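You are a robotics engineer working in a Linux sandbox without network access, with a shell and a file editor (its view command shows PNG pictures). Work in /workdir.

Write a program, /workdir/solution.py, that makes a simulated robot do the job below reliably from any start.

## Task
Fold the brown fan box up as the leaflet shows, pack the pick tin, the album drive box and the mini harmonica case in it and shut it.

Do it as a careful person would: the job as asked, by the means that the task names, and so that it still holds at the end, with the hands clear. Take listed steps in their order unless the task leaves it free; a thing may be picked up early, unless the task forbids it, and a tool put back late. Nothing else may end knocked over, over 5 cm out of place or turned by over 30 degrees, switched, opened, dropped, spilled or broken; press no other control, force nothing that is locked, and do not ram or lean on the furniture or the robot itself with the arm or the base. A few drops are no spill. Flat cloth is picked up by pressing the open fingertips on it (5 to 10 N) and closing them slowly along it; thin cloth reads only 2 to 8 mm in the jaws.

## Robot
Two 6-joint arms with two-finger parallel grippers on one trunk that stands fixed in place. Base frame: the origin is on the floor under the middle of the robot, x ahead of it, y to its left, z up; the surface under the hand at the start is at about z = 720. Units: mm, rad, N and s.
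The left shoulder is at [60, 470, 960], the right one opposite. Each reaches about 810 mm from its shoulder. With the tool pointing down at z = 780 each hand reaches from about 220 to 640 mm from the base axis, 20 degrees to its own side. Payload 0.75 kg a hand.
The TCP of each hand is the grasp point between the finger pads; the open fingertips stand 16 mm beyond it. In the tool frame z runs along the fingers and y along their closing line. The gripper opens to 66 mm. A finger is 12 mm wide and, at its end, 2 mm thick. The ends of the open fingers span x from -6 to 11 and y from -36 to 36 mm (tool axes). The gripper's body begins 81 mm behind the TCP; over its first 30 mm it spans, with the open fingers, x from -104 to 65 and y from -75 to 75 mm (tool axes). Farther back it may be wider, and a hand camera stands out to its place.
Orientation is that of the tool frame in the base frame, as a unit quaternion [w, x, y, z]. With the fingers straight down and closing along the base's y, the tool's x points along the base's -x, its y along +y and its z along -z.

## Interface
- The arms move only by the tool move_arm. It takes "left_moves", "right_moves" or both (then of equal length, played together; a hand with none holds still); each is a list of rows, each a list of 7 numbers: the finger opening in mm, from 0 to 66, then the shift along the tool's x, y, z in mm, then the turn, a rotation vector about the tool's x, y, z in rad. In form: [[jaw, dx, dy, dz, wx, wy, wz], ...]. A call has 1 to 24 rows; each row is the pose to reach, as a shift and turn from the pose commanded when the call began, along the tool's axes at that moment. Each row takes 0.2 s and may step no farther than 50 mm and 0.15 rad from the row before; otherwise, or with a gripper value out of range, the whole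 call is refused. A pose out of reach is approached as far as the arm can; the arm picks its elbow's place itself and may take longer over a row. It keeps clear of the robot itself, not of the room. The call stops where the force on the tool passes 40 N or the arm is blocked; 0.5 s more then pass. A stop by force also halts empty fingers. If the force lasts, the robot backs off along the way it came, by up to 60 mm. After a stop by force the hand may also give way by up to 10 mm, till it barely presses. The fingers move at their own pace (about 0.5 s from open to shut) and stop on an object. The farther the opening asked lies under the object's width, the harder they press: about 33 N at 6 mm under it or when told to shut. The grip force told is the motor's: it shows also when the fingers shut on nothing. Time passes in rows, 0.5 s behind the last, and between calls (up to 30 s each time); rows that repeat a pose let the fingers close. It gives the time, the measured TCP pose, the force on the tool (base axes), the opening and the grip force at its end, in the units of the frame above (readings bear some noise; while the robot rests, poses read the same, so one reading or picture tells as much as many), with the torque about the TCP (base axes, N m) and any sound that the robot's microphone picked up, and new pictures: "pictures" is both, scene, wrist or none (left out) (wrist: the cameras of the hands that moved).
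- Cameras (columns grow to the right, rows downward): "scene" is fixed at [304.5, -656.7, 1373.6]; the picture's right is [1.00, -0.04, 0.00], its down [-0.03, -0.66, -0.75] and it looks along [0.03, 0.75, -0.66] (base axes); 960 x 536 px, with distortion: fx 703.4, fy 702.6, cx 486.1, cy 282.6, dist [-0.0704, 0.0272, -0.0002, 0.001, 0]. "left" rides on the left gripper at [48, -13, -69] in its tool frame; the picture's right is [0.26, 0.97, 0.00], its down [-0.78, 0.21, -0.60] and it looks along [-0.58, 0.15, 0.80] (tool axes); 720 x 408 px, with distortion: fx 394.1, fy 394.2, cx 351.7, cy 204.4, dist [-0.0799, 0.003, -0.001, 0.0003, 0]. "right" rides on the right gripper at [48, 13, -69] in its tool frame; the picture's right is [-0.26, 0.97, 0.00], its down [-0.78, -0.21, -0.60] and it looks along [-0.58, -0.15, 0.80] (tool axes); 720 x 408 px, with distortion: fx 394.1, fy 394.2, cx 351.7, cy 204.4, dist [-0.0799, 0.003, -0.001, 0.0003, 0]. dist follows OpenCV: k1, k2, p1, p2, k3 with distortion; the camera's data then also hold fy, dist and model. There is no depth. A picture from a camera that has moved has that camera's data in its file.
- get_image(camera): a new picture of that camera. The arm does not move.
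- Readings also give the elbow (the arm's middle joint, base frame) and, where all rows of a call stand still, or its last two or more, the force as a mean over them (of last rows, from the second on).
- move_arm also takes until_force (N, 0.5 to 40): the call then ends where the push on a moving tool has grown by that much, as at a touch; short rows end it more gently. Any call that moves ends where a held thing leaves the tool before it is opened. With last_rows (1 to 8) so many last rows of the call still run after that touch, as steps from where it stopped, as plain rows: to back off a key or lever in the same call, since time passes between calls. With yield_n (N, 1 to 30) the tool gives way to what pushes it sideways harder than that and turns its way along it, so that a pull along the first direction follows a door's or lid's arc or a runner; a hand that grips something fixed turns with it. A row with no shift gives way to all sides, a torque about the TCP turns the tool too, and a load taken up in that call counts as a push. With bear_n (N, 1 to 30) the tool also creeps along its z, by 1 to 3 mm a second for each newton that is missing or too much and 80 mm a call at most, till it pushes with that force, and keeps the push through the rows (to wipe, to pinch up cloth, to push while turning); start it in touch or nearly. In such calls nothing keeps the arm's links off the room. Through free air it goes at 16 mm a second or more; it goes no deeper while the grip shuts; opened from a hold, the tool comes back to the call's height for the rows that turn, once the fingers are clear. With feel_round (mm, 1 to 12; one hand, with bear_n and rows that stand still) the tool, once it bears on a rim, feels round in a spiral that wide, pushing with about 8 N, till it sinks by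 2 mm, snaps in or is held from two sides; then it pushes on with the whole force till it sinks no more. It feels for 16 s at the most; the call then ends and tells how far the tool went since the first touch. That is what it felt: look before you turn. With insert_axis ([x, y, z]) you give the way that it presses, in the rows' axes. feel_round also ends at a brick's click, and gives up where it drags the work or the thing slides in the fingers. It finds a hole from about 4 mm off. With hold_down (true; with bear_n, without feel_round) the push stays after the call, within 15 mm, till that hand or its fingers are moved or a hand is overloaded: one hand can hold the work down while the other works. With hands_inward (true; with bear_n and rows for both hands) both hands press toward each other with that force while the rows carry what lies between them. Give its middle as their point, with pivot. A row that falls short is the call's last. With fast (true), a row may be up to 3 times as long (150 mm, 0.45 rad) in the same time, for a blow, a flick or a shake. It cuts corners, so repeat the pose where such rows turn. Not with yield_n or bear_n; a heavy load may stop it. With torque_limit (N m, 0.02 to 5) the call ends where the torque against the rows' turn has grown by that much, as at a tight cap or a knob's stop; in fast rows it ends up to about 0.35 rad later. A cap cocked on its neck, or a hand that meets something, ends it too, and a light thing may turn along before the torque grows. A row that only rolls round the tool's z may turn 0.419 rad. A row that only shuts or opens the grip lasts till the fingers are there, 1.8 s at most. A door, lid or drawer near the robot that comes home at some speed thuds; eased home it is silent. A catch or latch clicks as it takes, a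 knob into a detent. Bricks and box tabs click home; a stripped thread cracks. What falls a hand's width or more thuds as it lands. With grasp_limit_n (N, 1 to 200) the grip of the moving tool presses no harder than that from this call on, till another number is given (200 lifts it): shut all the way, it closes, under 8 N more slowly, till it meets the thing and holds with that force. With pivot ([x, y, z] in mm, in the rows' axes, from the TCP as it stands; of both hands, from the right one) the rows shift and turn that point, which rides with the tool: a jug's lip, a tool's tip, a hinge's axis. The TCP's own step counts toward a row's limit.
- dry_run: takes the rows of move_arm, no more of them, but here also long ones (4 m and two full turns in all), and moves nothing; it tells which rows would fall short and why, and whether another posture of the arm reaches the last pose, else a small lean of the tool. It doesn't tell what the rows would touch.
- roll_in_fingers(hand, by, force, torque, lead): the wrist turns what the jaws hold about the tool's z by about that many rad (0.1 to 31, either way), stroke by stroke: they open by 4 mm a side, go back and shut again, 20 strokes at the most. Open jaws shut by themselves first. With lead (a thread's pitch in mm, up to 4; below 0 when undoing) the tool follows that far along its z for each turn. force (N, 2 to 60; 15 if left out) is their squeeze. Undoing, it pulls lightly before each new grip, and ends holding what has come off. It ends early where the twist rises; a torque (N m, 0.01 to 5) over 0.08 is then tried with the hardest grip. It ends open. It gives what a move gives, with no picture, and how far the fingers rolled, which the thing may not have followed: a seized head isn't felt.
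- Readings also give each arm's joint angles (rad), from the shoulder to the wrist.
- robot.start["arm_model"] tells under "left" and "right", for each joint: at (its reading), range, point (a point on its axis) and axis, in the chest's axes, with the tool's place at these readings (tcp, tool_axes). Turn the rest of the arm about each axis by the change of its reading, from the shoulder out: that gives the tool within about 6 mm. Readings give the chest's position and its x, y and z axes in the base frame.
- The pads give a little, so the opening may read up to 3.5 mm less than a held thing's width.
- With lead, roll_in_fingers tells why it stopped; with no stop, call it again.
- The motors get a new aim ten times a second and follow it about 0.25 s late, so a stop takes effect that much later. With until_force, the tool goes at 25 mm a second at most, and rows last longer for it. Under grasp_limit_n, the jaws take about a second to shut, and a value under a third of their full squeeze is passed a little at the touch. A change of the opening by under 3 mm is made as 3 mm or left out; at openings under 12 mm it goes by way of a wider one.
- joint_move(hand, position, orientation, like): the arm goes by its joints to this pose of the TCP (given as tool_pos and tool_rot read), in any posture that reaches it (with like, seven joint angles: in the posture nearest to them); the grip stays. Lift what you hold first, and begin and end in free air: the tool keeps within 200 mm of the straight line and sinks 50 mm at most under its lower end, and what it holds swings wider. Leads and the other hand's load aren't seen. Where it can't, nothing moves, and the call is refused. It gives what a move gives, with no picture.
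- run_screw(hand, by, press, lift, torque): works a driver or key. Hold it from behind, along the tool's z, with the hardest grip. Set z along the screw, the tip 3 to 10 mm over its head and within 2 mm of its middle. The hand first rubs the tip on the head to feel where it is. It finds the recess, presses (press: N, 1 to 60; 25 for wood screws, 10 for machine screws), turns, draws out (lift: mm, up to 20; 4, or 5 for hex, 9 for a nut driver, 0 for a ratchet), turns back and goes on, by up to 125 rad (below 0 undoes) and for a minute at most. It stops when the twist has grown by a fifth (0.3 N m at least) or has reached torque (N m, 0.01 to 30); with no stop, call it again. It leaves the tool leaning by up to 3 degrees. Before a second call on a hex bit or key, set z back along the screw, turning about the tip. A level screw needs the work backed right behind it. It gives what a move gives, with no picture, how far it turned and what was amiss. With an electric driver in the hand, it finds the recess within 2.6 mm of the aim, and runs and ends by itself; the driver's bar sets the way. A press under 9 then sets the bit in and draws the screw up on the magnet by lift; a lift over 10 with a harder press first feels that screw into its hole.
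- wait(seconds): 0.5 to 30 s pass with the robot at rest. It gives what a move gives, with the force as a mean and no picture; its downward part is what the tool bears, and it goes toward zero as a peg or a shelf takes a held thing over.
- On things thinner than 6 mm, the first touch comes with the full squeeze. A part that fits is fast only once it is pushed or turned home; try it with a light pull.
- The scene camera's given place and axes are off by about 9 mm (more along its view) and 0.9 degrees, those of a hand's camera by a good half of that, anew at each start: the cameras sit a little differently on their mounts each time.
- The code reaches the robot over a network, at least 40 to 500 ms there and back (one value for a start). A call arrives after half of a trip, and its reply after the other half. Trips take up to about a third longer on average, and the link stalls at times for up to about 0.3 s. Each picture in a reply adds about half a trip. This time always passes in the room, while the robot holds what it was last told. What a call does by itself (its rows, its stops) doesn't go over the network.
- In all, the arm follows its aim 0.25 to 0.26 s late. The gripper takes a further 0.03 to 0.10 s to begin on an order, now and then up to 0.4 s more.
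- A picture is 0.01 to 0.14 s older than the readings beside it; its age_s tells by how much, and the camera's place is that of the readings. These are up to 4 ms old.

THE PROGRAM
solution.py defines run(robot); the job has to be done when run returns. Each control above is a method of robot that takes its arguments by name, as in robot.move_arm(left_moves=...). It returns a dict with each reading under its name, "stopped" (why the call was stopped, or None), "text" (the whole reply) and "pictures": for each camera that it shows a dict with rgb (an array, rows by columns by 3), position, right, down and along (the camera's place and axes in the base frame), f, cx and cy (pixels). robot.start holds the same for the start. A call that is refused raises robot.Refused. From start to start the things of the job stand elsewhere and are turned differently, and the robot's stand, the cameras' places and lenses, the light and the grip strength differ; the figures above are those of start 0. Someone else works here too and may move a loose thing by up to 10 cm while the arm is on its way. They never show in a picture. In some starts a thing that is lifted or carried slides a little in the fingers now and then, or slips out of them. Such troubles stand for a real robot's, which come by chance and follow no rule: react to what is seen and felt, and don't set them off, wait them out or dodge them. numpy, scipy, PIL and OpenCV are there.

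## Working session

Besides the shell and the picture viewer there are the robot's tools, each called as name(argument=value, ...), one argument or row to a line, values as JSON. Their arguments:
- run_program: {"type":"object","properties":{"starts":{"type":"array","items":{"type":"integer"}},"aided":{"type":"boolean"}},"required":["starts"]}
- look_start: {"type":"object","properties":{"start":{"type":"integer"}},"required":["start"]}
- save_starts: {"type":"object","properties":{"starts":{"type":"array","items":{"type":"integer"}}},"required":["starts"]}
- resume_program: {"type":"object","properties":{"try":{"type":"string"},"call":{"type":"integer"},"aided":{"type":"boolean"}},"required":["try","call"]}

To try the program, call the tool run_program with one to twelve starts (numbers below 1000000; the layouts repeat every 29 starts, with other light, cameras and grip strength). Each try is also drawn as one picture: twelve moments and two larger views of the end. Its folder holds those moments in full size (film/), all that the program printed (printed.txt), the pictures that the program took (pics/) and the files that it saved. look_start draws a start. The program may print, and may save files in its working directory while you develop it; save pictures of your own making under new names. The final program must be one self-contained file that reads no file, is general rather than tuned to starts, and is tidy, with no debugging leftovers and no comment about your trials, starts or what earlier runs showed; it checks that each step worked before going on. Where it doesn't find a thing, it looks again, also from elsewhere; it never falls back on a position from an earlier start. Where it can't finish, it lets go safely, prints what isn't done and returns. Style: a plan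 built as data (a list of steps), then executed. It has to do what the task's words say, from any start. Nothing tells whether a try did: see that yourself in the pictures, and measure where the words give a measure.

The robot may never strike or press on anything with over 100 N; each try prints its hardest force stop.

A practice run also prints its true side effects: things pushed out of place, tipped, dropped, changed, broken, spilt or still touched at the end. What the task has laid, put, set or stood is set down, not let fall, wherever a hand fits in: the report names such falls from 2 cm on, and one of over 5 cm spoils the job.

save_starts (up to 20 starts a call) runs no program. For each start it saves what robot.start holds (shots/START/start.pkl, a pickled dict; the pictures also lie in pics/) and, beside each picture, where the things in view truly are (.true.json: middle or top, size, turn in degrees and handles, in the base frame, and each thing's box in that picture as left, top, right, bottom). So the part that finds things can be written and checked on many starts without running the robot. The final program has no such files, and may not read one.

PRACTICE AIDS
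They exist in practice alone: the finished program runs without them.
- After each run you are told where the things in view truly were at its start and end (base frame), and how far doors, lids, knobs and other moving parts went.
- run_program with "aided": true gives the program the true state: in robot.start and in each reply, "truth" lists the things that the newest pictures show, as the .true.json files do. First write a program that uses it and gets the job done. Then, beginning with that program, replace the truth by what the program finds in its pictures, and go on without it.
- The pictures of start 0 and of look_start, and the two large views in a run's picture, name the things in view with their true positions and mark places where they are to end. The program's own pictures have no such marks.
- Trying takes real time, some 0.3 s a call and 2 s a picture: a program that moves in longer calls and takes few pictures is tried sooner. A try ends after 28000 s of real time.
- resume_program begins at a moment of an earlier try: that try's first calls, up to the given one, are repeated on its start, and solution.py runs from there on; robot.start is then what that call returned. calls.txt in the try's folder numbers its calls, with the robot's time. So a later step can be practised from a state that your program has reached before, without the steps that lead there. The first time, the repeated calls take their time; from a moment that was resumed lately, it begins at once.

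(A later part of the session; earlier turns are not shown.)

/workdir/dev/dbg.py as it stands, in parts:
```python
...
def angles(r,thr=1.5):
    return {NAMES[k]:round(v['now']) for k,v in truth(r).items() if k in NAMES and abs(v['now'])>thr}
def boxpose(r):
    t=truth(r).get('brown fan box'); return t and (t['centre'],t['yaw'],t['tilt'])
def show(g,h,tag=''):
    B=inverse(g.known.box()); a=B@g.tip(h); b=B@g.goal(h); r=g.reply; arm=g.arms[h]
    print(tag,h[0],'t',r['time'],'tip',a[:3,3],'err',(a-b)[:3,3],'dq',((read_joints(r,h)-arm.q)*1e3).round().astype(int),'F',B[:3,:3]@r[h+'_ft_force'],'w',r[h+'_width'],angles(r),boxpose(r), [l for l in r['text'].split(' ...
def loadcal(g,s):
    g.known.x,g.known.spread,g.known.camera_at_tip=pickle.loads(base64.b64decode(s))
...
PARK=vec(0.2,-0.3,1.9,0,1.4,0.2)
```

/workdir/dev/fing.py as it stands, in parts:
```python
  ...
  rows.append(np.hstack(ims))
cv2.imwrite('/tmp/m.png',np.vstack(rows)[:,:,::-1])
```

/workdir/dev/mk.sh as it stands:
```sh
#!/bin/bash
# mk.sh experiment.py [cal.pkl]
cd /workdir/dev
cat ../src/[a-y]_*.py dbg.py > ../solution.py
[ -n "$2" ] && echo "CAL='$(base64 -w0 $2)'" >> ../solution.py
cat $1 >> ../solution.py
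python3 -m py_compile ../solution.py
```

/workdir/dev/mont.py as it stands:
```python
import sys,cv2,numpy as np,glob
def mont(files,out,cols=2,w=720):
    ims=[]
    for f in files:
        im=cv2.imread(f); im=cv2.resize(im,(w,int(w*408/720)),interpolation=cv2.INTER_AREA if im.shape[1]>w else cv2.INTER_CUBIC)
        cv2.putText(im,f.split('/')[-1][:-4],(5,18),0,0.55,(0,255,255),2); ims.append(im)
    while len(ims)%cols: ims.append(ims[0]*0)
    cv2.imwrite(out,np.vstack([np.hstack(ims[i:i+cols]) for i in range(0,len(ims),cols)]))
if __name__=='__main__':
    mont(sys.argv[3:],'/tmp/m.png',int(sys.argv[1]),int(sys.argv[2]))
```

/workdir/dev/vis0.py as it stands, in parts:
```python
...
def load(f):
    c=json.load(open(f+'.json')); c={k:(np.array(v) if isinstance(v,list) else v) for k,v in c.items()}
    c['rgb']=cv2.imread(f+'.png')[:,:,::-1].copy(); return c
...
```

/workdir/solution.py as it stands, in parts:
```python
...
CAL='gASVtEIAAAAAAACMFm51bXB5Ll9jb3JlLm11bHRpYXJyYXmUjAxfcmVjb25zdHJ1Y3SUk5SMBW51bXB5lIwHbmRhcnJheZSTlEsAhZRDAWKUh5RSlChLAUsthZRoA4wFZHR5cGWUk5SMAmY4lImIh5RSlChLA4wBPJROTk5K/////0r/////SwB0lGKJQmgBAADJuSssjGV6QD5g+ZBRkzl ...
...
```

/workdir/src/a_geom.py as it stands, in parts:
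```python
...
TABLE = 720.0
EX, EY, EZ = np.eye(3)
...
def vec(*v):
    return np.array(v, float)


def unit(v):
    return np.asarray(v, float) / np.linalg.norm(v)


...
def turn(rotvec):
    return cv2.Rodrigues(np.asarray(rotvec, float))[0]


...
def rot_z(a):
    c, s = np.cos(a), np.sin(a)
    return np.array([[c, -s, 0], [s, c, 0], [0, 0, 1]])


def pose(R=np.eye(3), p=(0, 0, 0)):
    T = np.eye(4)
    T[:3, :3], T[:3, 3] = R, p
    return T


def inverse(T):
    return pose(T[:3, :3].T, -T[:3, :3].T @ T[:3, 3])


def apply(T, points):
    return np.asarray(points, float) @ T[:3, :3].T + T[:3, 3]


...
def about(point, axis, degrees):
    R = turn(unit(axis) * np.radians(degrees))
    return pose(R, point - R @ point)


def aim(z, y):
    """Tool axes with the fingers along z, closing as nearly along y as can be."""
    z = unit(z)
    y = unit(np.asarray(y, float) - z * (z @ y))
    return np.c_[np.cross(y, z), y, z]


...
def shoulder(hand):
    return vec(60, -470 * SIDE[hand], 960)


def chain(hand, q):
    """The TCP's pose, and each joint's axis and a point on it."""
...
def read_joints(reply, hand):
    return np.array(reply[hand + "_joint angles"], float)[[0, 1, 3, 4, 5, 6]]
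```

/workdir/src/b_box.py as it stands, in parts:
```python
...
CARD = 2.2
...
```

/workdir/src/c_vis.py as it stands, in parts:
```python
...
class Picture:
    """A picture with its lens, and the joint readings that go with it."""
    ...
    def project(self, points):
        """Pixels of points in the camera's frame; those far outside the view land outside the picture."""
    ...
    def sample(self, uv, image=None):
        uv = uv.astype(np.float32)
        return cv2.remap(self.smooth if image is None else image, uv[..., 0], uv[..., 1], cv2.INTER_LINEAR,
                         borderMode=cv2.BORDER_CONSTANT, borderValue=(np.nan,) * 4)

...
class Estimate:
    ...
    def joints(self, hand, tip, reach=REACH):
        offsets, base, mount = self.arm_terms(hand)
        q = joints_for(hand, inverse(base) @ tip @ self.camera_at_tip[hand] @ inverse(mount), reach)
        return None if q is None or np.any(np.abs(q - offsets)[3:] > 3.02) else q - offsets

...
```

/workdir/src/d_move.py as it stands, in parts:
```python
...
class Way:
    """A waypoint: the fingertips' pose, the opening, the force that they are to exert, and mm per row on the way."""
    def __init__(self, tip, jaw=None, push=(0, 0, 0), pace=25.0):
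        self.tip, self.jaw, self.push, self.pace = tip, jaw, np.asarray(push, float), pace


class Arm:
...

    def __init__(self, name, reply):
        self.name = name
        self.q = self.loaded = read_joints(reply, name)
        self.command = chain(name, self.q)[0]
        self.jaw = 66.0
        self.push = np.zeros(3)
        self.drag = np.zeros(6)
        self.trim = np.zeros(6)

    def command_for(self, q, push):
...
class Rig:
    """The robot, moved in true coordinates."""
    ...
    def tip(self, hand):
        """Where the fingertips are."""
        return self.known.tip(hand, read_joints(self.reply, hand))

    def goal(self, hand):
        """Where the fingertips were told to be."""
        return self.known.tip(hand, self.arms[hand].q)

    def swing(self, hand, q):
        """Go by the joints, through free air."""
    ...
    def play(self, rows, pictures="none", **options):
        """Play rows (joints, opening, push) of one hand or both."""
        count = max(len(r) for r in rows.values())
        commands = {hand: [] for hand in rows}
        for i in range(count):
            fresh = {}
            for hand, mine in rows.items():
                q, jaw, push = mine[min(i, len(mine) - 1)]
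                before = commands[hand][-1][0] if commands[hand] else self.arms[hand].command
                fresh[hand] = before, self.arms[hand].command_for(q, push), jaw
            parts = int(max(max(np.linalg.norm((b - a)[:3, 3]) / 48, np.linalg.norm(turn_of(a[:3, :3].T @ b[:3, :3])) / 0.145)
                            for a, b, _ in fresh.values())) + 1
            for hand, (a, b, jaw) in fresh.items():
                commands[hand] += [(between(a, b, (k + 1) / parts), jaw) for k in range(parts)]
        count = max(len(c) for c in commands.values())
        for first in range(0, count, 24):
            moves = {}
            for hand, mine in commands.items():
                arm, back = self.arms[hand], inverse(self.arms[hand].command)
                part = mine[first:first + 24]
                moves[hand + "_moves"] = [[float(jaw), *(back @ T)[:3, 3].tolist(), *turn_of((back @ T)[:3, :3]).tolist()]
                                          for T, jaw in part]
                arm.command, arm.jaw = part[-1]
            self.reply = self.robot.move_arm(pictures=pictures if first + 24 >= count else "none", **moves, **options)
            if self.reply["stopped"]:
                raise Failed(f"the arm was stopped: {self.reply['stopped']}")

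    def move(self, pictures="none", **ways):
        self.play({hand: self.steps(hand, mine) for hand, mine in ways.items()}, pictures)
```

View /tmp/lay.png

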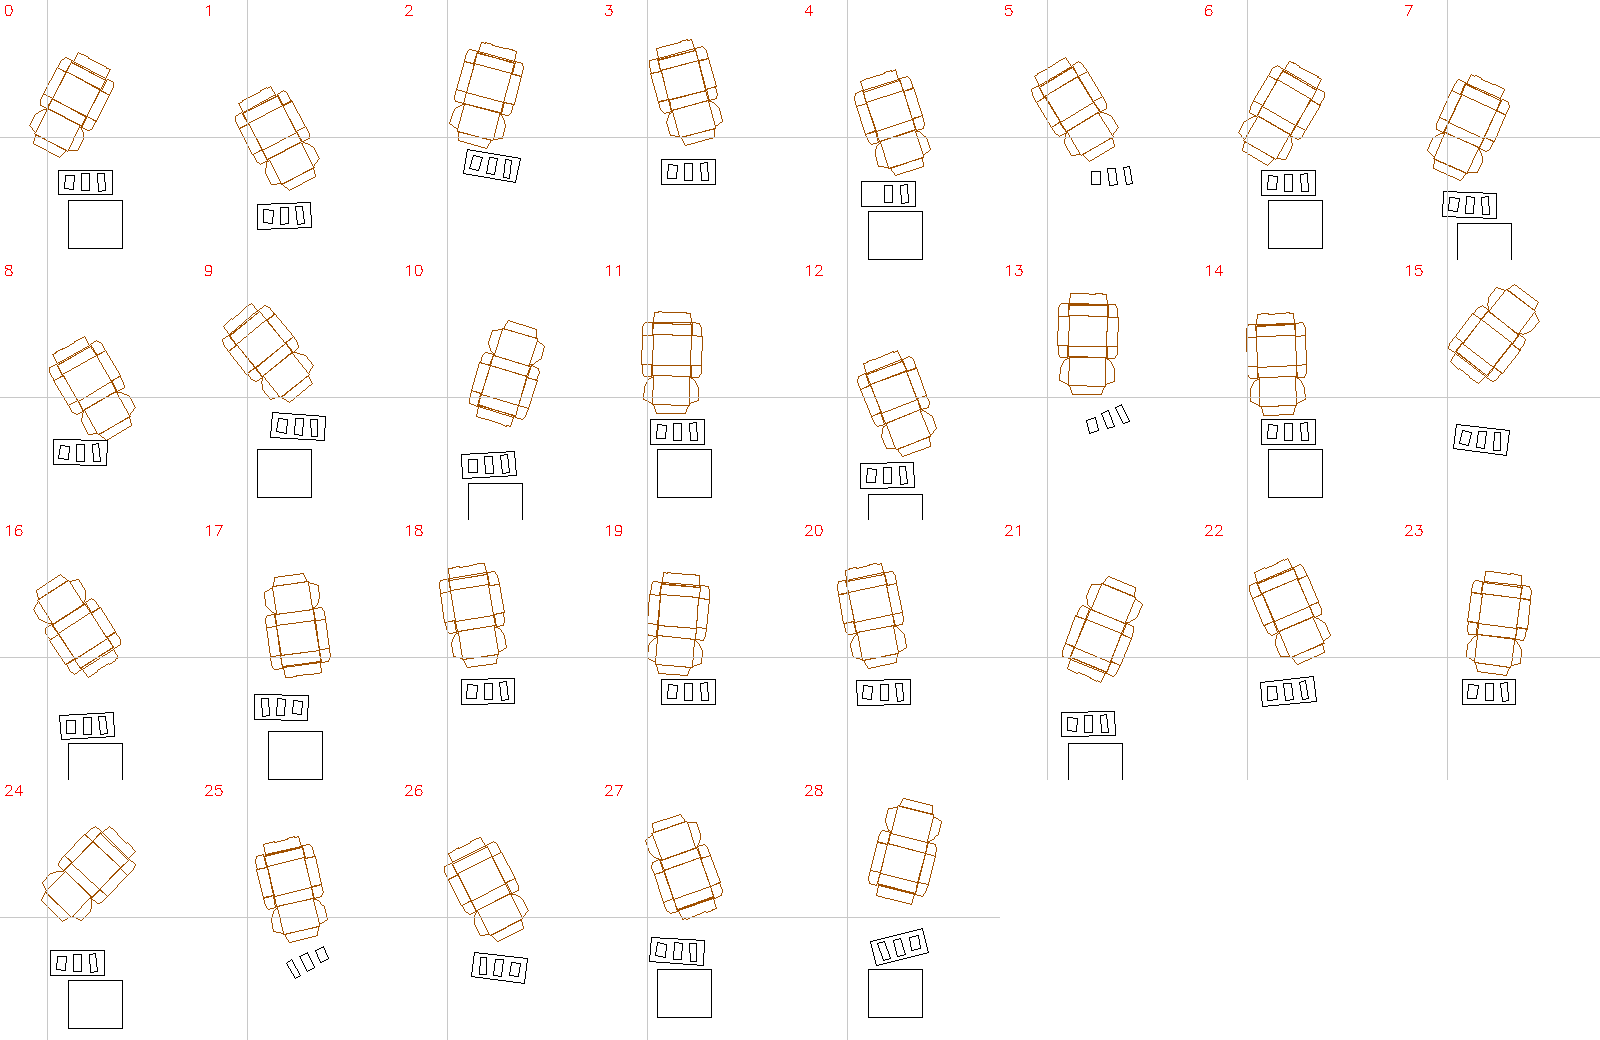

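```bash
cd /workdir; cat > dev/top.py <<'E'
import json,glob,numpy as np,cv2,sys,pickle
for f in 'a_geom b_box c_vis'.split(): exec(open(f'/workdir/src/{f}.py').read())
ims=[]
for s in map(int,sys.argv[1:]):
    st=pickle.load(open(f'/workdir/shots/{s}/start.pkl','rb'))
    p=Picture(st,'scene')
    ys,xs=np.meshgrid(np.arange(700,-500,-2.),np.arange(800,50,-2.))
    P=np.stack([xs,ys,xs*0+720],-1)
    im=np.nan_to_num(p.sample(p.project(apply(inverse(p.stated),P)))).astype(np.uint8)[...,::-1].copy()
    for x in range(100,800,100): cv2.line(im,(0,(800-x)//2),(8,(800-x)//2),(0,0,255)); cv2.putText(im,str(x),(10,(800-x)//2+4),0,.35,(0,0,255))
    for y in range(-400,700,100): cv2.line(im,((700-y)//2,0),((700-y)//2,8),(0,0,255)); cv2.putText(im,str(y),((700-y)//2-10,18),0,.35,(0,0,255))
    cv2.putText(im,f'{s} cam {p.stated[:3,3].round()}',(50,365),0,.45,(0,255,255)); ims.append(im)
while len(ims)%3: ims.append(ims[0]*0)
cv2.imwrite('/tmp/m.png',np.vstack([np.hstack(ims[i:i+3]) for i in range(0,len(ims),3)]))
E
python3 dev/top.py 0 1 2 7 8 9 12 13 24
```

```text
(no output)
```

View /tmp/m.png

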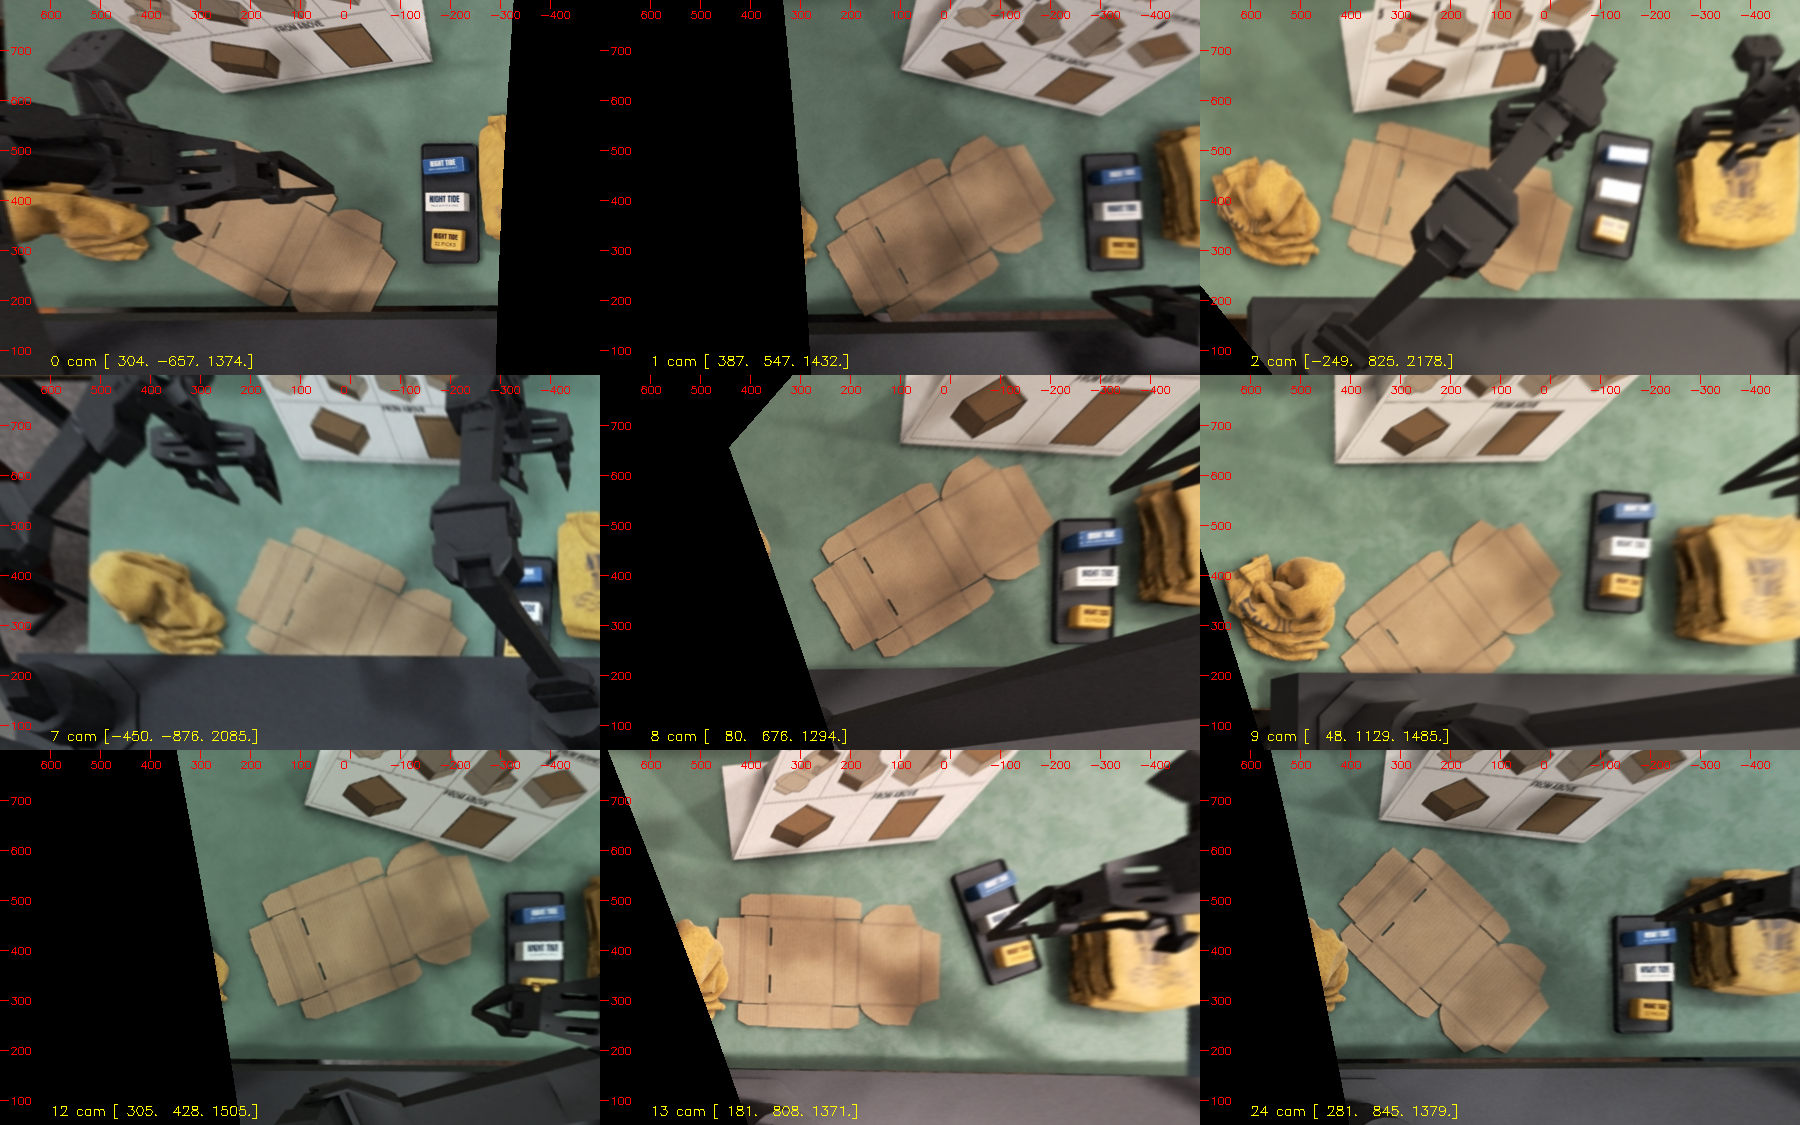

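```bash
cd /workdir; cat runs/008_start12/calls.txt | head -12; cat > dev/e7.py <<'E'
def run(robot):
    g=Rig(robot); loadcal(g,CAL)
    h='left'
    def box():
        c,y,_=boxpose(g.reply); return pose(rot_z(np.radians(y)),[c[0],c[1],TABLE])
    g.swing('right',PARK)
    def press(p,ydir,f,motions,jaw=66):
        B=box(); T=B@pose(aim(-EZ,ydir),vec(*p,CARD))
        if g.known.joints(h,T) is None or abs(g.known.joints(h,T)[5])>1.6: T=T@pose(rot_z(np.pi))
        up=lambda T,z: pose(p=EZ*z)@T
        g.swing(h,g.known.joints(h,up(T,70))); g.move(**{h:[Way(up(T,8),jaw),Way(T,jaw,pace=4),Way(T,jaw,(0,0,-f))]}); show(g,h,'pressed')
        for shift,deg in motions:
            T=pose(p=shift)@about(T[:3,3],EZ,deg)@T
            g.move(**{h:[Way(T,jaw,(0,0,-f),pace=8)]}); show(g,h,f'moved {shift} {deg}')
        g.move(pictures='wrist',**{h:[Way(T,jaw),Way(up(T,70),jaw)]}); show(g,h,'up')
    g.reply=robot.get_image(camera='scene')
    press((0,0),EX,6,[((-50,0,0),0),((0,40,0),0),((0,0,0),-20)])
    press((0,0),EX,12,[((-20,0,0),0),((0,0,0),-20)])
    press((111,-92),vec(.5,1,0),6,[((0,0,0),-15),((0,0,0),15)],50)
    press((111,-92),vec(.5,1,0),12,[((0,0,0),-15),((0,0,0),15)],50)
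    # look under the plate
    T=pose(aim([-0.3,-0.6,-1],[1,0,0]),[400,60,800])
    for R in (aim([0,-0.5,-1],[0,-1,0]),aim([0,-0.5,-1],[0,1,0])):
        q=g.known.joints(h,pose(R,[400,60,770])); print(q)
        if q is not None: g.swing(h,q); g.reply=robot.get_image(camera=h)
E
dev/mk.sh e7.py cal12.pkl
```

```text
1 2.6 s joint_move
2 5.1 s move_arm
3 7.6 s joint_move
4 7.8 s get_image
5 11.0 s move_arm
6 12.8 s move_arm
7 14.3 s move_arm
8 15.9 s move_arm
9 17.4 s move_arm
10 19.8 s move_arm
11 21.5 s move_arm
12 23.1 s move_arm
```

run_program(
  starts=[12],
  aided=true,
)

```text
start 12: the program ran to its end; ended at 43 s after 27 calls; force stops 0; side effects: none; picture: runs/009_start12/film.png
truly, at the start (base frame, mm): brown fan box middle [422.0, 25.0, 721.0], turned -159.0 degrees; pick tin middle [321.0, -351.0, 732.0], turned -93.0 degrees; brown fan box inside top [422.0, 24.0, 723.0], turned -159.0 degrees; album drive box middle [395.0, -350.0, 733.0], turned -89.0 degrees; mini harmonica case middle [465.0, -349.0, 734.0], turned -85.0 degrees; merchandise tray middle [393.0, -350.0, 725.0], turned -89.0 degrees; folded tour t-shirt middle [431.0, -541.0, 772.0], turned -90.0 degrees; folded tour t-shirt middle [427.0, -539.0, 751.0], turned -89.0 degrees; folded tour t-shirt middle [427.0, -545.0, 730.0], turned -91.0 degrees; brown fan box right side middle [318.0, -15.0, 721.0], turned to 0.0 degrees (shut 90.0, open 0.0); brown fan box right front ear middle [284.0, 74.0, 721.0], turned to -0.0 degrees (shut 90.0, open 0.0); brown fan box right lid wing middle [395.0, -183.0, 721.0], turned to 0.0 degrees (shut 90.0, open 0.0); brown fan box right back ear middle [352.0, -101.0, 721.0], turned to 0.0 degrees (shut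 90.0, open 0.0); brown fan box front wall middle [388.0, 112.0, 721.0], turned to -0.0 degrees (shut 90.0, open 0.0); brown fan box wall top middle [378.0, 138.0, 721.0], turned to -0.0 degrees (shut 90.0, open 0.0); brown fan box back wall middle [455.0, -62.0, 721.0], turned to -0.0 degrees (shut 90.0, open 0.0)
truly, at the end (base frame, mm): brown fan box middle [365.0, 47.0, 721.0], turned -156.0 degrees; pick tin middle [321.0, -351.0, 732.0], turned -93.0 degrees; album drive box middle [395.0, -350.0, 733.0], turned -89.0 degrees; mini harmonica case middle [465.0, -349.0, 734.0], turned -85.0 degrees; brown fan box left side middle [466.0, 93.0, 722.0], turned to 0.1 degrees (shut 90.0, open 0.0); brown fan box front wall middle [327.0, 132.0, 722.0], turned to 0.0 degrees (shut 90.0, open 0.0); brown fan box back wall middle [403.0, -38.0, 721.0], turned to -0.0 degrees (shut 90.0, open 0.0); brown fan box left front ear middle [427.0, 179.0, 722.0], turned to 0.1 degrees (shut 90.0, open 0.0); brown fan box left back ear middle [504.0, 8.0, 722.0], turned to 0.1 degrees (shut 90.0, open 0.0); brown fan box wall top middle [316.0, 157.0, 722.0], turned to 0.0 degrees (shut 90.0, open 0.0); brown fan box inner wall middle [305.0, 182.0, 722.0], turned to 0.0 degrees (shut 90.0, open 0.0); brown fan box right side middle [264.0, 2.0, 722.0], turned to 0.1 degrees (shut 90.0, open 0.0); brown fan box right front ear middle [225.0, 89.0, 722.0], turned to 0.0 degrees (shut 90.0, open 0.0); brown fan box right back ear middle [302.0, -82.0, 722.0], turned to 0.2 degrees (shut 90.0, open 0.0); brown fan box lid middle [439.0, -118.0, 722.0], turned to 0.0 degrees (shut 90.0, open 0.0); brown fan box left lid wing middle [532.0, -80.0, 722.0], turned to 0.0 degrees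 (shut 90.0, open 0.0)
truly, parts that move: brown fan box right side turns from 90 (shut) to 0 (open) degrees: 0 at the start, 0 to 0.1 on the way, 0.1 at the end; brown fan box right front ear turns from 90 (shut) to 0 (open) degrees: -0 at the start, -0 to -0 on the way, 0 at the end; brown fan box right lid wing turns from 90 (shut) to 0 (open) degrees: 0 at the start, 0 to 0 on the way, 0 at the end; brown fan box right back ear turns from 90 (shut) to 0 (open) degrees: 0 at the start, 0 to 0.2 on the way, 0.2 at the end; brown fan box front wall turns from 90 (shut) to 0 (open) degrees: -0 at the start, -0 to -0 on the way, 0 at the end; brown fan box wall top turns from 90 (shut) to 0 (open) degrees: -0 at the start, -0 to -0 on the way, 0 at the end; brown fan box back wall turns from 90 (shut) to 0 (open) degrees: -0 at the start, -0 to -0 on the way, -0 at the end; brown fan box inner wall turns from 90 (shut) to 0 (open) degrees: 0 at the start, 0 to 0 on the way, 0 at the end
0], -156.0, 0) []
moved (0, 40, 0) 0 l t 9.4 tip [ 38.4 -53.5   1.5] err [ 5.8  1.5 -0.7] dq [12  2 -2 -1  2 -5] F [-1.8  9.7 -0.1] w 65.9 {} ([373.0, 53.0, 721.0], -155.0, 0) []
moved (0, 0, 0) -20 l t 10.9 tip [ 31.9 -56.    2.2] err [-0.7 -1.1  0. ] dq [-1  0 -1 -3  5 11] F [  3.3 -10.6   6.7] w 65.7 {} ([374.0, 51.0, 721.0], -156.0, 0) []
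up l t 12.4 tip [ 30.6 -54.   71.3] err [-2.   1.  -0.9] dq [ -1   8 -11  -5   5   4] F [-0.6  0.8 -3.9] w 65.9 {} ([374.0, 51.0, 721.0], -156.0, 0) []
pressed l t 15.8 tip [ 37.  -42.7   1.4] err [ 1.2 -1.5 -0.8] dq [1 0 4 1 1 2] F [-0.6  1.8 17.3] w 65.7 {} ([374.0, 51.0, 721.0], -156.0, 0) []
moved (-20, 0, 0) 0 l t 17.1 tip [ 45.3 -50.7   2.4] err [-9.3 -2.2  0.2] dq [-18  -2   3  -3  -5 -13] F [-5.4  9.6  5.6] w 65.9 {} ([364.0, 55.0, 721.0], -155.0, 0) []
moved (0, 0, 0) -20 l t 18.4 tip [ 44.4 -54.5   1.1] err [-10.1  -6.1  -1.1] dq [-19  -1   7  -9   3  37] F [  0.6 -12.   18. ] w 65.7 {} ([365.0, 49.0, 721.0], -156.0, 0) []
up l t 20.0 tip [ 54.7 -48.1  72.3] err [0.2 0.3 0.1] dq [ 2  0  0 -4 -2  0] F [-0.9  1.8 -4.5] w 65.9 {} ([365.0, 47.0, 721.0], -156.0, 0) []
pressed l t 23.6 tip [ 160.9 -128.3   25.7] err [-0.1 -1.1 23.5] dq [  0 -59   5   0  56   3] F [0.5 0.9 2.9] w 50.0 {} ([365.0, 47.0, 721.0], -156.0, 0) []
moved (0, 0, 0) -15 l t 25.0 tip [ 162.  -127.    25.7] err [ 1.   0.2 23.5] dq [  2 -56  -1   0  60  -2] F [ 1.2 -5.4  1.6] w 50.0 {} ([365.0, 47.0, 721.0], -156.0, 0) []
moved (0, 0, 0) 15 l t 26.5 tip [ 161.3 -128.5   23.8] err [ 0.2 -1.2 21.6] dq [  0 -52   0   2  60  -4] F [ 0.2  4.9 -3.2] w 50.0 {} ([365.0, 47.0, 721.0], -156.0, 0) []
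up l t 28.1 tip [ 160.1 -121.3  102.9] err [-0.9  6.  30.7] dq [ -1 -60 -24  -1  59   2] F [ 0.4  2.  -4.9] w 50.0 {} ([365.0, 47.0, 721.0], -156.0, 0) []
pressed l t 30.5 tip [ 161.8 -127.9   26.1] err [ 0.7 -0.6 23.9] dq [  2 -59   3   0  58   5] F [-1.2  1.6  3.7] w 50.0 {} ([365.0, 47.0, 721.0], -156.0, 0) []
moved (0, 0, 0) -15 l t 31.9 tip [ 162.8 -127.    26.1] err [ 1.8  0.3 23.9] dq [  4 -58   1   0  58   4] F [ 0.9 -5.2  1.5] w 50.0 {} ([365.0, 47.0, 721.0], -156.0, 0) []
moved (0, 0, 0) 15 l t 33.2 tip [ 161.5 -128.5   24. ] err [ 0.5 -1.3 21.8] dq [  2 -54   3  -2  56  -2] F [-0.7  6.5 -2.2] w 50.0 {} ([365.0, 47.0, 721.0], -156.0, 0) []
up l t 34.8 tip [ 160.8 -118.7  107.6] err [-0.2  8.6 35.4] dq [  1 -67 -31  -1  64   2] F [ 0.5  0.7 -3.5] w 50.0 {} ([365.0, 47.0, 721.0], -156.0, 0) []
[ 0.7  0.7  1.6  0.6  0.6 -2.7]
[0.7 0.7 1.6 0.7 0.6 0.3]
```

```bash
cd /workdir; head -4 runs/009_start12/printed.txt | cut -c1-220; ls runs/009_start12/pics/*.png; python3 dev/mont.py 2 640 runs/009_start12/film/0[48]*.png $(ls runs/009_start12/pics/*left.png | tail -2)
```

```text
pressed l t 5.5 tip [-0.2 -0.8  0.9] err [-0.8 -1.2 -1.3] dq [-3  2  1  3  1  0] F [ 0.3  0.8 10.1] w 65.9 {} ([422.0, 25.0, 721.0], -159.0, 0) []
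moved (-50, 0, 0) 0 l t 7.7 tip [ 37.7 -20.2   2. ] err [-9.4 -2.5 -0.2] dq [-16  -2   5  -5  -6  -7] F [-5.3 11.5  0.3] w 65.9 {} ([382.0, 28.0, 721.0], -156.0, 0) []
moved (0, 40, 0) 0 l t 9.4 tip [ 38.4 -53.5   1.5] err [ 5.8  1.5 -0.7] dq [12  2 -2 -1  2 -5] F [-1.8  9.7 -0.1] w 65.9 {} ([373.0, 53.0, 721.0], -155.0, 0) []
moved (0, 0, 0) -20 l t 10.9 tip [ 31.9 -56.    2.2] err [-0.7 -1.1  0. ] dq [-1  0 -1 -3  5 11] F [  3.3 -10.6   6.7] w 65.7 {} ([374.0, 51.0, 721.0], -156.0, 0) []
runs/009_start12/pics/000_left.png
runs/009_start12/pics/000_right.png
runs/009_start12/pics/000_scene.png
runs/009_start12/pics/002_scene.png
runs/009_start12/pics/009_left.png
runs/009_start12/pics/015_left.png
runs/009_start12/pics/022_left.png
runs/009_start12/pics/028_left.png
runs/009_start12/pics/031_left.png
runs/009_start12/pics/033_left.png
```

View /tmp/m.png

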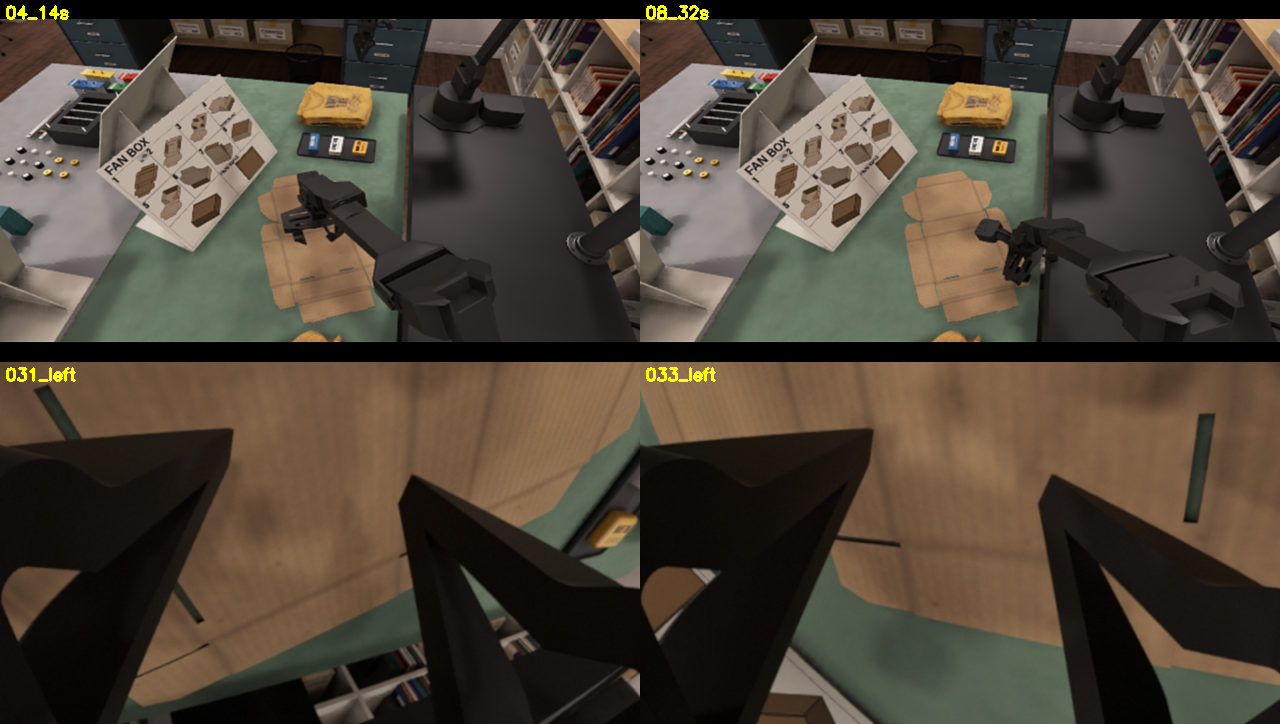

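```bash
cd /workdir; cat > dev/e8.py <<'E'
def run(robot):
    g=Rig(robot); loadcal(g,CAL); B=g.known.box(); RB=B[:3,:3]
    def P(p,R,off=(0,0,0)): return B@pose(R,vec(*p)-R@vec(*off))
    def brief(h,tag):
        a=inverse(B)@g.tip(h); b=inverse(B)@g.goal(h); print(tag,'err',(a-b)[:3,3],angles(g.reply,0.5),boxpose(g.reply)[:2])
    RL=aim([0.3,0.8,-1],[-1,0,0]); H=P((0,-20,4),RL)
    g.swing('left',g.known.joints('left',P((0,-20,120),RL)))
    g.move(left=[Way(P((0,-20,12),RL),0),Way(H,0,pace=4),Way(H,0,(0,0,-10)),Way(H,0,(0,0,-20))])
    X=B[:3,0]; Y=0; first=True
    for name,lean,slant,jaw,narrow in [('open',8,0,66,0),('open',8,15,66,0),('open',8,30,66,0),('open',4,30,66,0),('open',25,20,66,0),
                                  ('closed',0,0,0,0),('closed',-14,0,0,0),('closed',-14,25,0,0),('closed',15,0,0,0),('narrow',0,0,0,1),('narrow',-10,25,0,1),('narrow',15,0,0,1)]:
        R=turn(EY*np.radians(lean))@turn(-EX*np.radians(slant))@aim(-EZ,[0,1,0] if narrow else [-1,0,0])
        # lowest / leading corner of the working tip
        if jaw: C=np.array([[x,y,0] for x in(-5,5) for y in(-33,-34.6)])
        else: C=np.array([[x,y,0] for x in(-5,5) for y in(-1.6,1.6)])
        W=C@R.T; low=W[:,2].min(); lead=W[W[:,2]<low+2.2,0].min()
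        def Q(x,z): return B@pose(R,vec(x-lead,Y,z-low))
        if first: g.swing('right',g.known.joints('right',Q(150,120))); g.reply=robot.get_image(camera='right'); first=False
        for f in (5,9):
            try:
                g.move(right=[Way(Q(143,25),jaw),Way(Q(140,4),jaw,pace=8),Way(Q(140,0),jaw,(0,0,-1),pace=2)]+[Way(Q(135,0),jaw,-X*f*u+(0,0,-1),pace=3) for u in(.3,.6,1,1)]
                   +[Way(Q(86.5+np.sqrt(48.5**2-z*z),z),jaw,-X*f,pace=3) for z in (3,6,9,12,15,18)])
                brief('right',f'{name} lean {lean} slant {slant} f {f}')
                g.move(right=[Way(Q(133,18),jaw),Way(Q(148,25),jaw)])
            except Failed as e: print(name,lean,slant,e)
        if angles(g.reply,.5).get('side+',0)>=1:
            RC=aim([-0.2,0,-1],[-1,0,0])
            g.move(right=[Way(P((148,Y,30),RC),0),Way(P((125,Y,25),RC),0),Way(P((125,Y,2),RC),0,(0,0,-8),pace=6),Way(P((125,Y,30),RC),0)]); brief('right','  flattened')
    g.move(right=[Way(Q(150,120))]); g.swing('right',PARK)
    g.move(left=[Way(H,0),Way(P((0,-20,90),RL),66)])
    h='left'
    def box():
        c,y,_=boxpose(g.reply); return pose(rot_z(np.radians(y)),[c[0],c[1],TABLE])
    def turning(p,f,deg,rho,amp):
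        T=box()@pose(aim(-EZ,EX),vec(*p,CARD)); up=lambda T,z: pose(p=EZ*z)@T
        if abs(g.known.joints(h,T,620)[5])>1.6: T=T@pose(rot_z(np.pi))
        g.move(**{h:[Way(up(T,70),66),Way(up(T,8),66),Way(T,66,pace=4),Way(T,66,(0,0,-f))]}); y0=boxpose(g.reply)
        rad=unit((T[:3,3]-shoulder(h))*(1,1,0)); n=max(1,int(round(np.radians(abs(deg))*rho/(4*amp))))
        ways=[Way(pose(p=rad*amp*[0,1,0,-1][k%4])@about(T[:3,3],EZ,deg*k/(4*n))@T,66,(0,0,-f),pace=amp+.1) for k in range(1,4*n+1)]
        g.move(**{h:ways}); T=ways[-1].tip
        g.move(**{h:[Way(T,66),Way(up(T,70),66)]}); print('turn',p,f,deg,'rho',4*n*amp/np.radians(abs(deg)),amp,y0,boxpose(g.reply))
    T=box()@pose(aim(-EZ,EX),vec(0,0,CARD))
    g.move(left=[Way(pose(p=EZ*70)@T,66),Way(T,66,pace=8),Way(T,66,(0,0,-6)),Way(pose(p=(-60,70,0))@T,66,(0,0,-6),pace=10),Way(pose(p=(-60,70,0))@T,66),Way(pose(p=(-60,70,60))@T,66)])
    turning((0,0),6,-30,200,12); turning((0,0),6,30,100,12); turning((0,93),6,-30,100,12); turning((0,93),6,30,50,7)
E
dev/mk.sh e8.py cal12.pkl
```

```text
(no output)
```

run_program(
  starts=[12],
  aided=true,
)

```text
start 12: the program crashed; ended at 54 s after 38 calls; force stops 8, the hardest at 57 N; side effects: none; picture: runs/010_start12/film.png
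truly, at the start (base frame, mm): brown fan box middle [422.0, 25.0, 721.0], turned -159.0 degrees; pick tin middle [321.0, -351.0, 732.0], turned -93.0 degrees; brown fan box inside top [422.0, 24.0, 723.0], turned -159.0 degrees; album drive box middle [395.0, -350.0, 733.0], turned -89.0 degrees; mini harmonica case middle [465.0, -349.0, 734.0], turned -85.0 degrees; merchandise tray middle [393.0, -350.0, 725.0], turned -89.0 degrees; folded tour t-shirt middle [431.0, -541.0, 772.0], turned -90.0 degrees; folded tour t-shirt middle [427.0, -539.0, 751.0], turned -89.0 degrees; folded tour t-shirt middle [427.0, -545.0, 730.0], turned -91.0 degrees; brown fan box right side middle [318.0, -15.0, 721.0], turned to 0.0 degrees (shut 90.0, open 0.0); brown fan box right front ear middle [284.0, 74.0, 721.0], turned to -0.0 degrees (shut 90.0, open 0.0); brown fan box right lid wing middle [395.0, -183.0, 721.0], turned to 0.0 degrees (shut 90.0, open 0.0); brown fan box right back ear middle [352.0, -101.0, 721.0], turned to 0.0 degrees (shut 90.0, open 0.0); brown fan box front wall middle [388.0, 112.0, 721.0], turned to -0.0 degrees (shut 90.0, open 0.0); brown fan box wall top middle [378.0, 138.0, 721.0], turned to -0.0 degrees (shut 90.0, open 0.0); brown fan box back wall middle [455.0, -62.0, 721.0], turned to -0.0 degrees (shut 90.0, open 0.0)
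truly, at the end (base frame, mm): brown fan box middle [426.0, 27.0, 721.0], turned -159.0 degrees; pick tin middle [321.0, -351.0, 732.0], turned -93.0 degrees; brown fan box inside top [427.0, 25.0, 723.0], turned -159.0 degrees; album drive box middle [395.0, -350.0, 733.0], turned -89.0 degrees; mini harmonica case middle [465.0, -349.0, 734.0], turned -85.0 degrees; brown fan box front wall middle [393.0, 114.0, 722.0], turned to 0.1 degrees (shut 90.0, open 0.0); brown fan box wall top middle [383.0, 139.0, 722.0], turned to -0.0 degrees (shut 90.0, open 0.0); brown fan box left side middle [530.0, 67.0, 722.0], turned to 0.1 degrees (shut 90.0, open 0.0); brown fan box right side middle [323.0, -13.0, 722.0], turned to 0.0 degrees (shut 90.0, open 0.0); brown fan box inner wall middle [373.0, 164.0, 722.0], turned to -0.0 degrees (shut 90.0, open 0.0); brown fan box back wall middle [460.0, -60.0, 721.0], turned to -0.0 degrees (shut 90.0, open 0.0); brown fan box left front ear middle [495.0, 155.0, 722.0], turned to 0.2 degrees (shut 90.0, open 0.0); brown fan box right front ear middle [289.0, 75.0, 722.0], turned to 0.2 degrees (shut 90.0, open 0.0); brown fan box left back ear middle [563.0, -20.0, 722.0], turned to 0.2 degrees (shut 90.0, open 0.0); brown fan box right back ear middle [357.0, -100.0, 722.0], turned to 0.1 degrees (shut 90.0, open 0.0); brown fan box lid middle [492.0, -142.0, 721.0], turned to 0.0 degrees (shut 90.0, open 0.0)
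truly, parts that move: brown fan box right side turns from 90 (shut) to 0 (open) degrees: 0 at the start, 0 to 13.6 on the way, 0 at the end; brown fan box right front ear turns from 90 (shut) to 0 (open) degrees: -0 at the start, -0 to 0.2 on the way, 0.2 at the end; brown fan box right lid wing turns from 90 (shut) to 0 (open) degrees: 0 at the start, 0 to 0 on the way, 0 at the end; brown fan box right back ear turns from 90 (shut) to 0 (open) degrees: 0 at the start, 0 to 0.1 on the way, 0.1 at the end; brown fan box front wall turns from 90 (shut) to 0 (open) degrees: -0 at the start, -0 to 0.1 on the way, 0.1 at the end; brown fan box wall top turns from 90 (shut) to 0 (open) degrees: -0 at the start, -0 to -0 on the way, -0 at the end; brown fan box back wall turns from 90 (shut) to 0 (open) degrees: -0 at the start, -0 to -0 on the way, -0 at the end; brown fan box left side turns from 90 (shut) to 0 (open) degrees: 0 at the start, 0 to 0.1 on the way, 0.1 at the end
d in row 4 (right hand): the force on the tool passed its limit at 49 N (the readings are from after the stop); the commanded pose is now the measured one
open lean 4 slant 30 f 9 err [106.1 -10.2 -19. ] {} ([426.0, 27.0, 721.0], -159.0)
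open lean 25 slant 20 f 5 err [104.8 -10.1 -30.4] {} ([426.0, 27.0, 721.0], -159.0)
open lean 25 slant 20 f 9 err [105.2 -10.1 -30.5] {} ([426.0, 27.0, 721.0], -159.0)
closed lean 0 slant 0 f 5 err [ 67.4 -10.1 -16. ] {} ([426.0, 27.0, 721.0], -159.0)
closed 0 0 the arm was stopped: stopped in row 3 (right hand): the force on the tool passed its limit at 57 N (the readings are from after the stop); the commanded pose is now the measured one
closed lean -14 slant 0 f 5 err [ 83.8 -10.6 -15.6] {} ([426.0, 27.0, 721.0], -159.0)
closed -14 0 the arm was stopped: stopped in row 3 (right hand): the force on the tool passed its limit at 51 N (the readings are from after the stop); the commanded pose is now the measured one
closed lean -14 slant 25 f 5 err [109.7 -15.3 -13.9] {} ([426.0, 27.0, 721.0], -159.0)
closed -14 25 the arm was stopped: stopped in row 4 (right hand): the force on the tool passed its limit at 49 N (the readings are from after the stop); the commanded pose is now the measured one
closed lean 15 slant 0 f 5 err [109.4 -15.5 -14.6] {} ([426.0, 27.0, 721.0], -159.0)
closed lean 15 slant 0 f 9 err [112.8 -13.2 -14.9] {} ([426.0, 27.0, 721.0], -159.0)
narrow 0 0 the right hand cannot reach [284. -28. 745.]
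narrow 0 0 the right hand cannot reach [284. -28. 745.]
narrow -10 25 the right hand cannot reach [284. -28. 747.]
narrow -10 25 the right hand cannot reach [284. -28. 747.]
narrow 15 0 the right hand cannot reach [294. -24. 746.]
narrow 15 0 the right hand cannot reach [294. -24. 746.]
Traceback (most recent call last):
  File "solution.py", line 592, in run
    g.move(right=[Way(Q(150,120))]); g.swing('right',PARK)
    ~~~~~~^^^^^^^^^^^^^^^^^^^^^^^^^
  File "solution.py", line 541, in move
    self.play({hand: self.steps(hand, mine) for hand, mine in ways.items()}, pictures)
                     ~~~~~~~~~~^^^^^^^^^^^^
  File "solution.py", line 508, in steps
    raise Failed(f"the {hand} hand cannot reach {np.round(way.tip[:3, 3])}")
<run_path>.Failed: the right hand cannot reach [287. -27. 841.]
```

```bash
cd /workdir; cat runs/010_start12/printed.txt | cut -c1-200
```

```text
open lean 8 slant 0 f 5 err [-0.4  1.9 -7. ] {'side+': 14} ([422.0, 25.0, 721.0], -159.0)
open 8 0 the arm was stopped: stopped in row 12 (left hand): the force on the tool passed its limit at 40 N (the readings are from after the stop); the commanded pose is now the measured one
open 8 15 the arm was stopped: stopped in row 7 (right hand): the force on the tool passed its limit at 47 N (the readings are from after the stop); the commanded pose is now the measured one
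open 8 15 the arm was stopped: stopped in row 6 (right hand): the force on the tool passed its limit at 44 N (the readings are from after the stop); the commanded pose is now the measured one
open 8 30 the arm was stopped: stopped in row 7 (right hand): the force on the tool passed its limit at 54 N (the readings are from after the stop); the commanded pose is now the measured one
open lean 8 slant 30 f 9 err [ 97.8  -5.9 -22.1] {} ([426.0, 27.0, 722.0], -159.0)
open 4 30 the arm was stopped: stopped in row 4 (right hand): the force on the tool passed its limit at 49 N (the readings are from after the stop); the commanded pose is now the measured one
open lean 4 slant 30 f 9 err [106.1 -10.2 -19. ] {} ([426.0, 27.0, 721.0], -159.0)
open lean 25 slant 20 f 5 err [104.8 -10.1 -30.4] {} ([426.0, 27.0, 721.0], -159.0)
open lean 25 slant 20 f 9 err [105.2 -10.1 -30.5] {} ([426.0, 27.0, 721.0], -159.0)
closed lean 0 slant 0 f 5 err [ 67.4 -10.1 -16. ] {} ([426.0, 27.0, 721.0], -159.0)
closed 0 0 the arm was stopped: stopped in row 3 (right hand): the force on the tool passed its limit at 57 N (the readings are from after the stop); the commanded pose is now the measured one
closed lean -14 slant 0 f 5 err [ 83.8 -10.6 -15.6] {} ([426.0, 27.0, 721.0], -159.0)
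closed -14 0 the arm was stopped: stopped in row 3 (right hand): the force on the tool passed its limit at 51 N (the readings are from after the stop); the commanded pose is now the measured one
closed lean -14 slant 25 f 5 err [109.7 -15.3 -13.9] {} ([426.0, 27.0, 721.0], -159.0)
closed -14 25 the arm was stopped: stopped in row 4 (right hand): the force on the tool passed its limit at 49 N (the readings are from after the stop); the commanded pose is now the measured one
closed lean 15 slant 0 f 5 err [109.4 -15.5 -14.6] {} ([426.0, 27.0, 721.0], -159.0)
closed lean 15 slant 0 f 9 err [112.8 -13.2 -14.9] {} ([426.0, 27.0, 721.0], -159.0)
narrow 0 0 the right hand cannot reach [284. -28. 745.]
narrow 0 0 the right hand cannot reach [284. -28. 745.]
narrow -10 25 the right hand cannot reach [284. -28. 747.]
narrow -10 25 the right hand cannot reach [284. -28. 747.]
narrow 15 0 the right hand cannot reach [294. -24. 746.]
narrow 15 0 the right hand cannot reach [294. -24. 746.]
Traceback (most recent call last):
  File "solution.py", line 592, in run
    g.move(right=[Way(Q(150,120))]); g.swing('right',PARK)
    ~~~~~~^^^^^^^^^^^^^^^^^^^^^^^^^
  File "solution.py", line 541, in move
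    self.play({hand: self.steps(hand, mine) for hand, mine in ways.items()}, pictures)
                     ~~~~~~~~~~^^^^^^^^^^^^
  File "solution.py", line 508, in steps
    raise Failed(f"the {hand} hand cannot reach {np.round(way.tip[:3, 3])}")
<run_path>.Failed: the right hand cannot reach [287. -27. 841.]
```

```bash
cd /workdir; python3 - <<'E'
s=open('src/d_move.py').read()
s=s.replace('''    def __init__(self, name, reply):
        self.name = name
        self.q = self.loaded = read_joints(reply, name)
        self.command = chain(name, self.q)[0]
        self.jaw = 66.0
        self.push''','''    def __init__(self, name, reply):
        self.name, self.jaw = name, 66.0
        self.restart(reply)

    def restart(self, reply):
        """The robot now aims at the pose that it reads."""
        self.q = self.loaded = read_joints(reply, self.name)
        self.command = chain(self.name, self.q)[0]
        self.push''')
s=s.replace('''            if self.reply["stopped"]:
                raise''','''            if self.reply["stopped"]:
                for arm in self.arms.values():
                    arm.restart(self.reply)
                raise''')
open('src/d_move.py','w').write(s)
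s=open('dev/e8.py').read()
s=s.replace('(0,0,-20)','(0,0,-13)').replace("            except Failed as e: print(name,lean,slant,e)","            except Failed as e:\n                print(name,lean,slant,e)\n                if 'stopped' in str(e): return").replace('[0,1,0] if narrow','[0,-1,0] if narrow')
s=s.replace("g.move(right=[Way(Q(150,120))]);","g.move(right=[Way(pose(p=EZ*60)@g.goal('right'))]);")
s=s.replace("for f in (5,9):","for f in (4,7):")
open('dev/e8.py','w').write(s)
E
dev/mk.sh e8.py cal12.pkl
```

```text
(no output)
```

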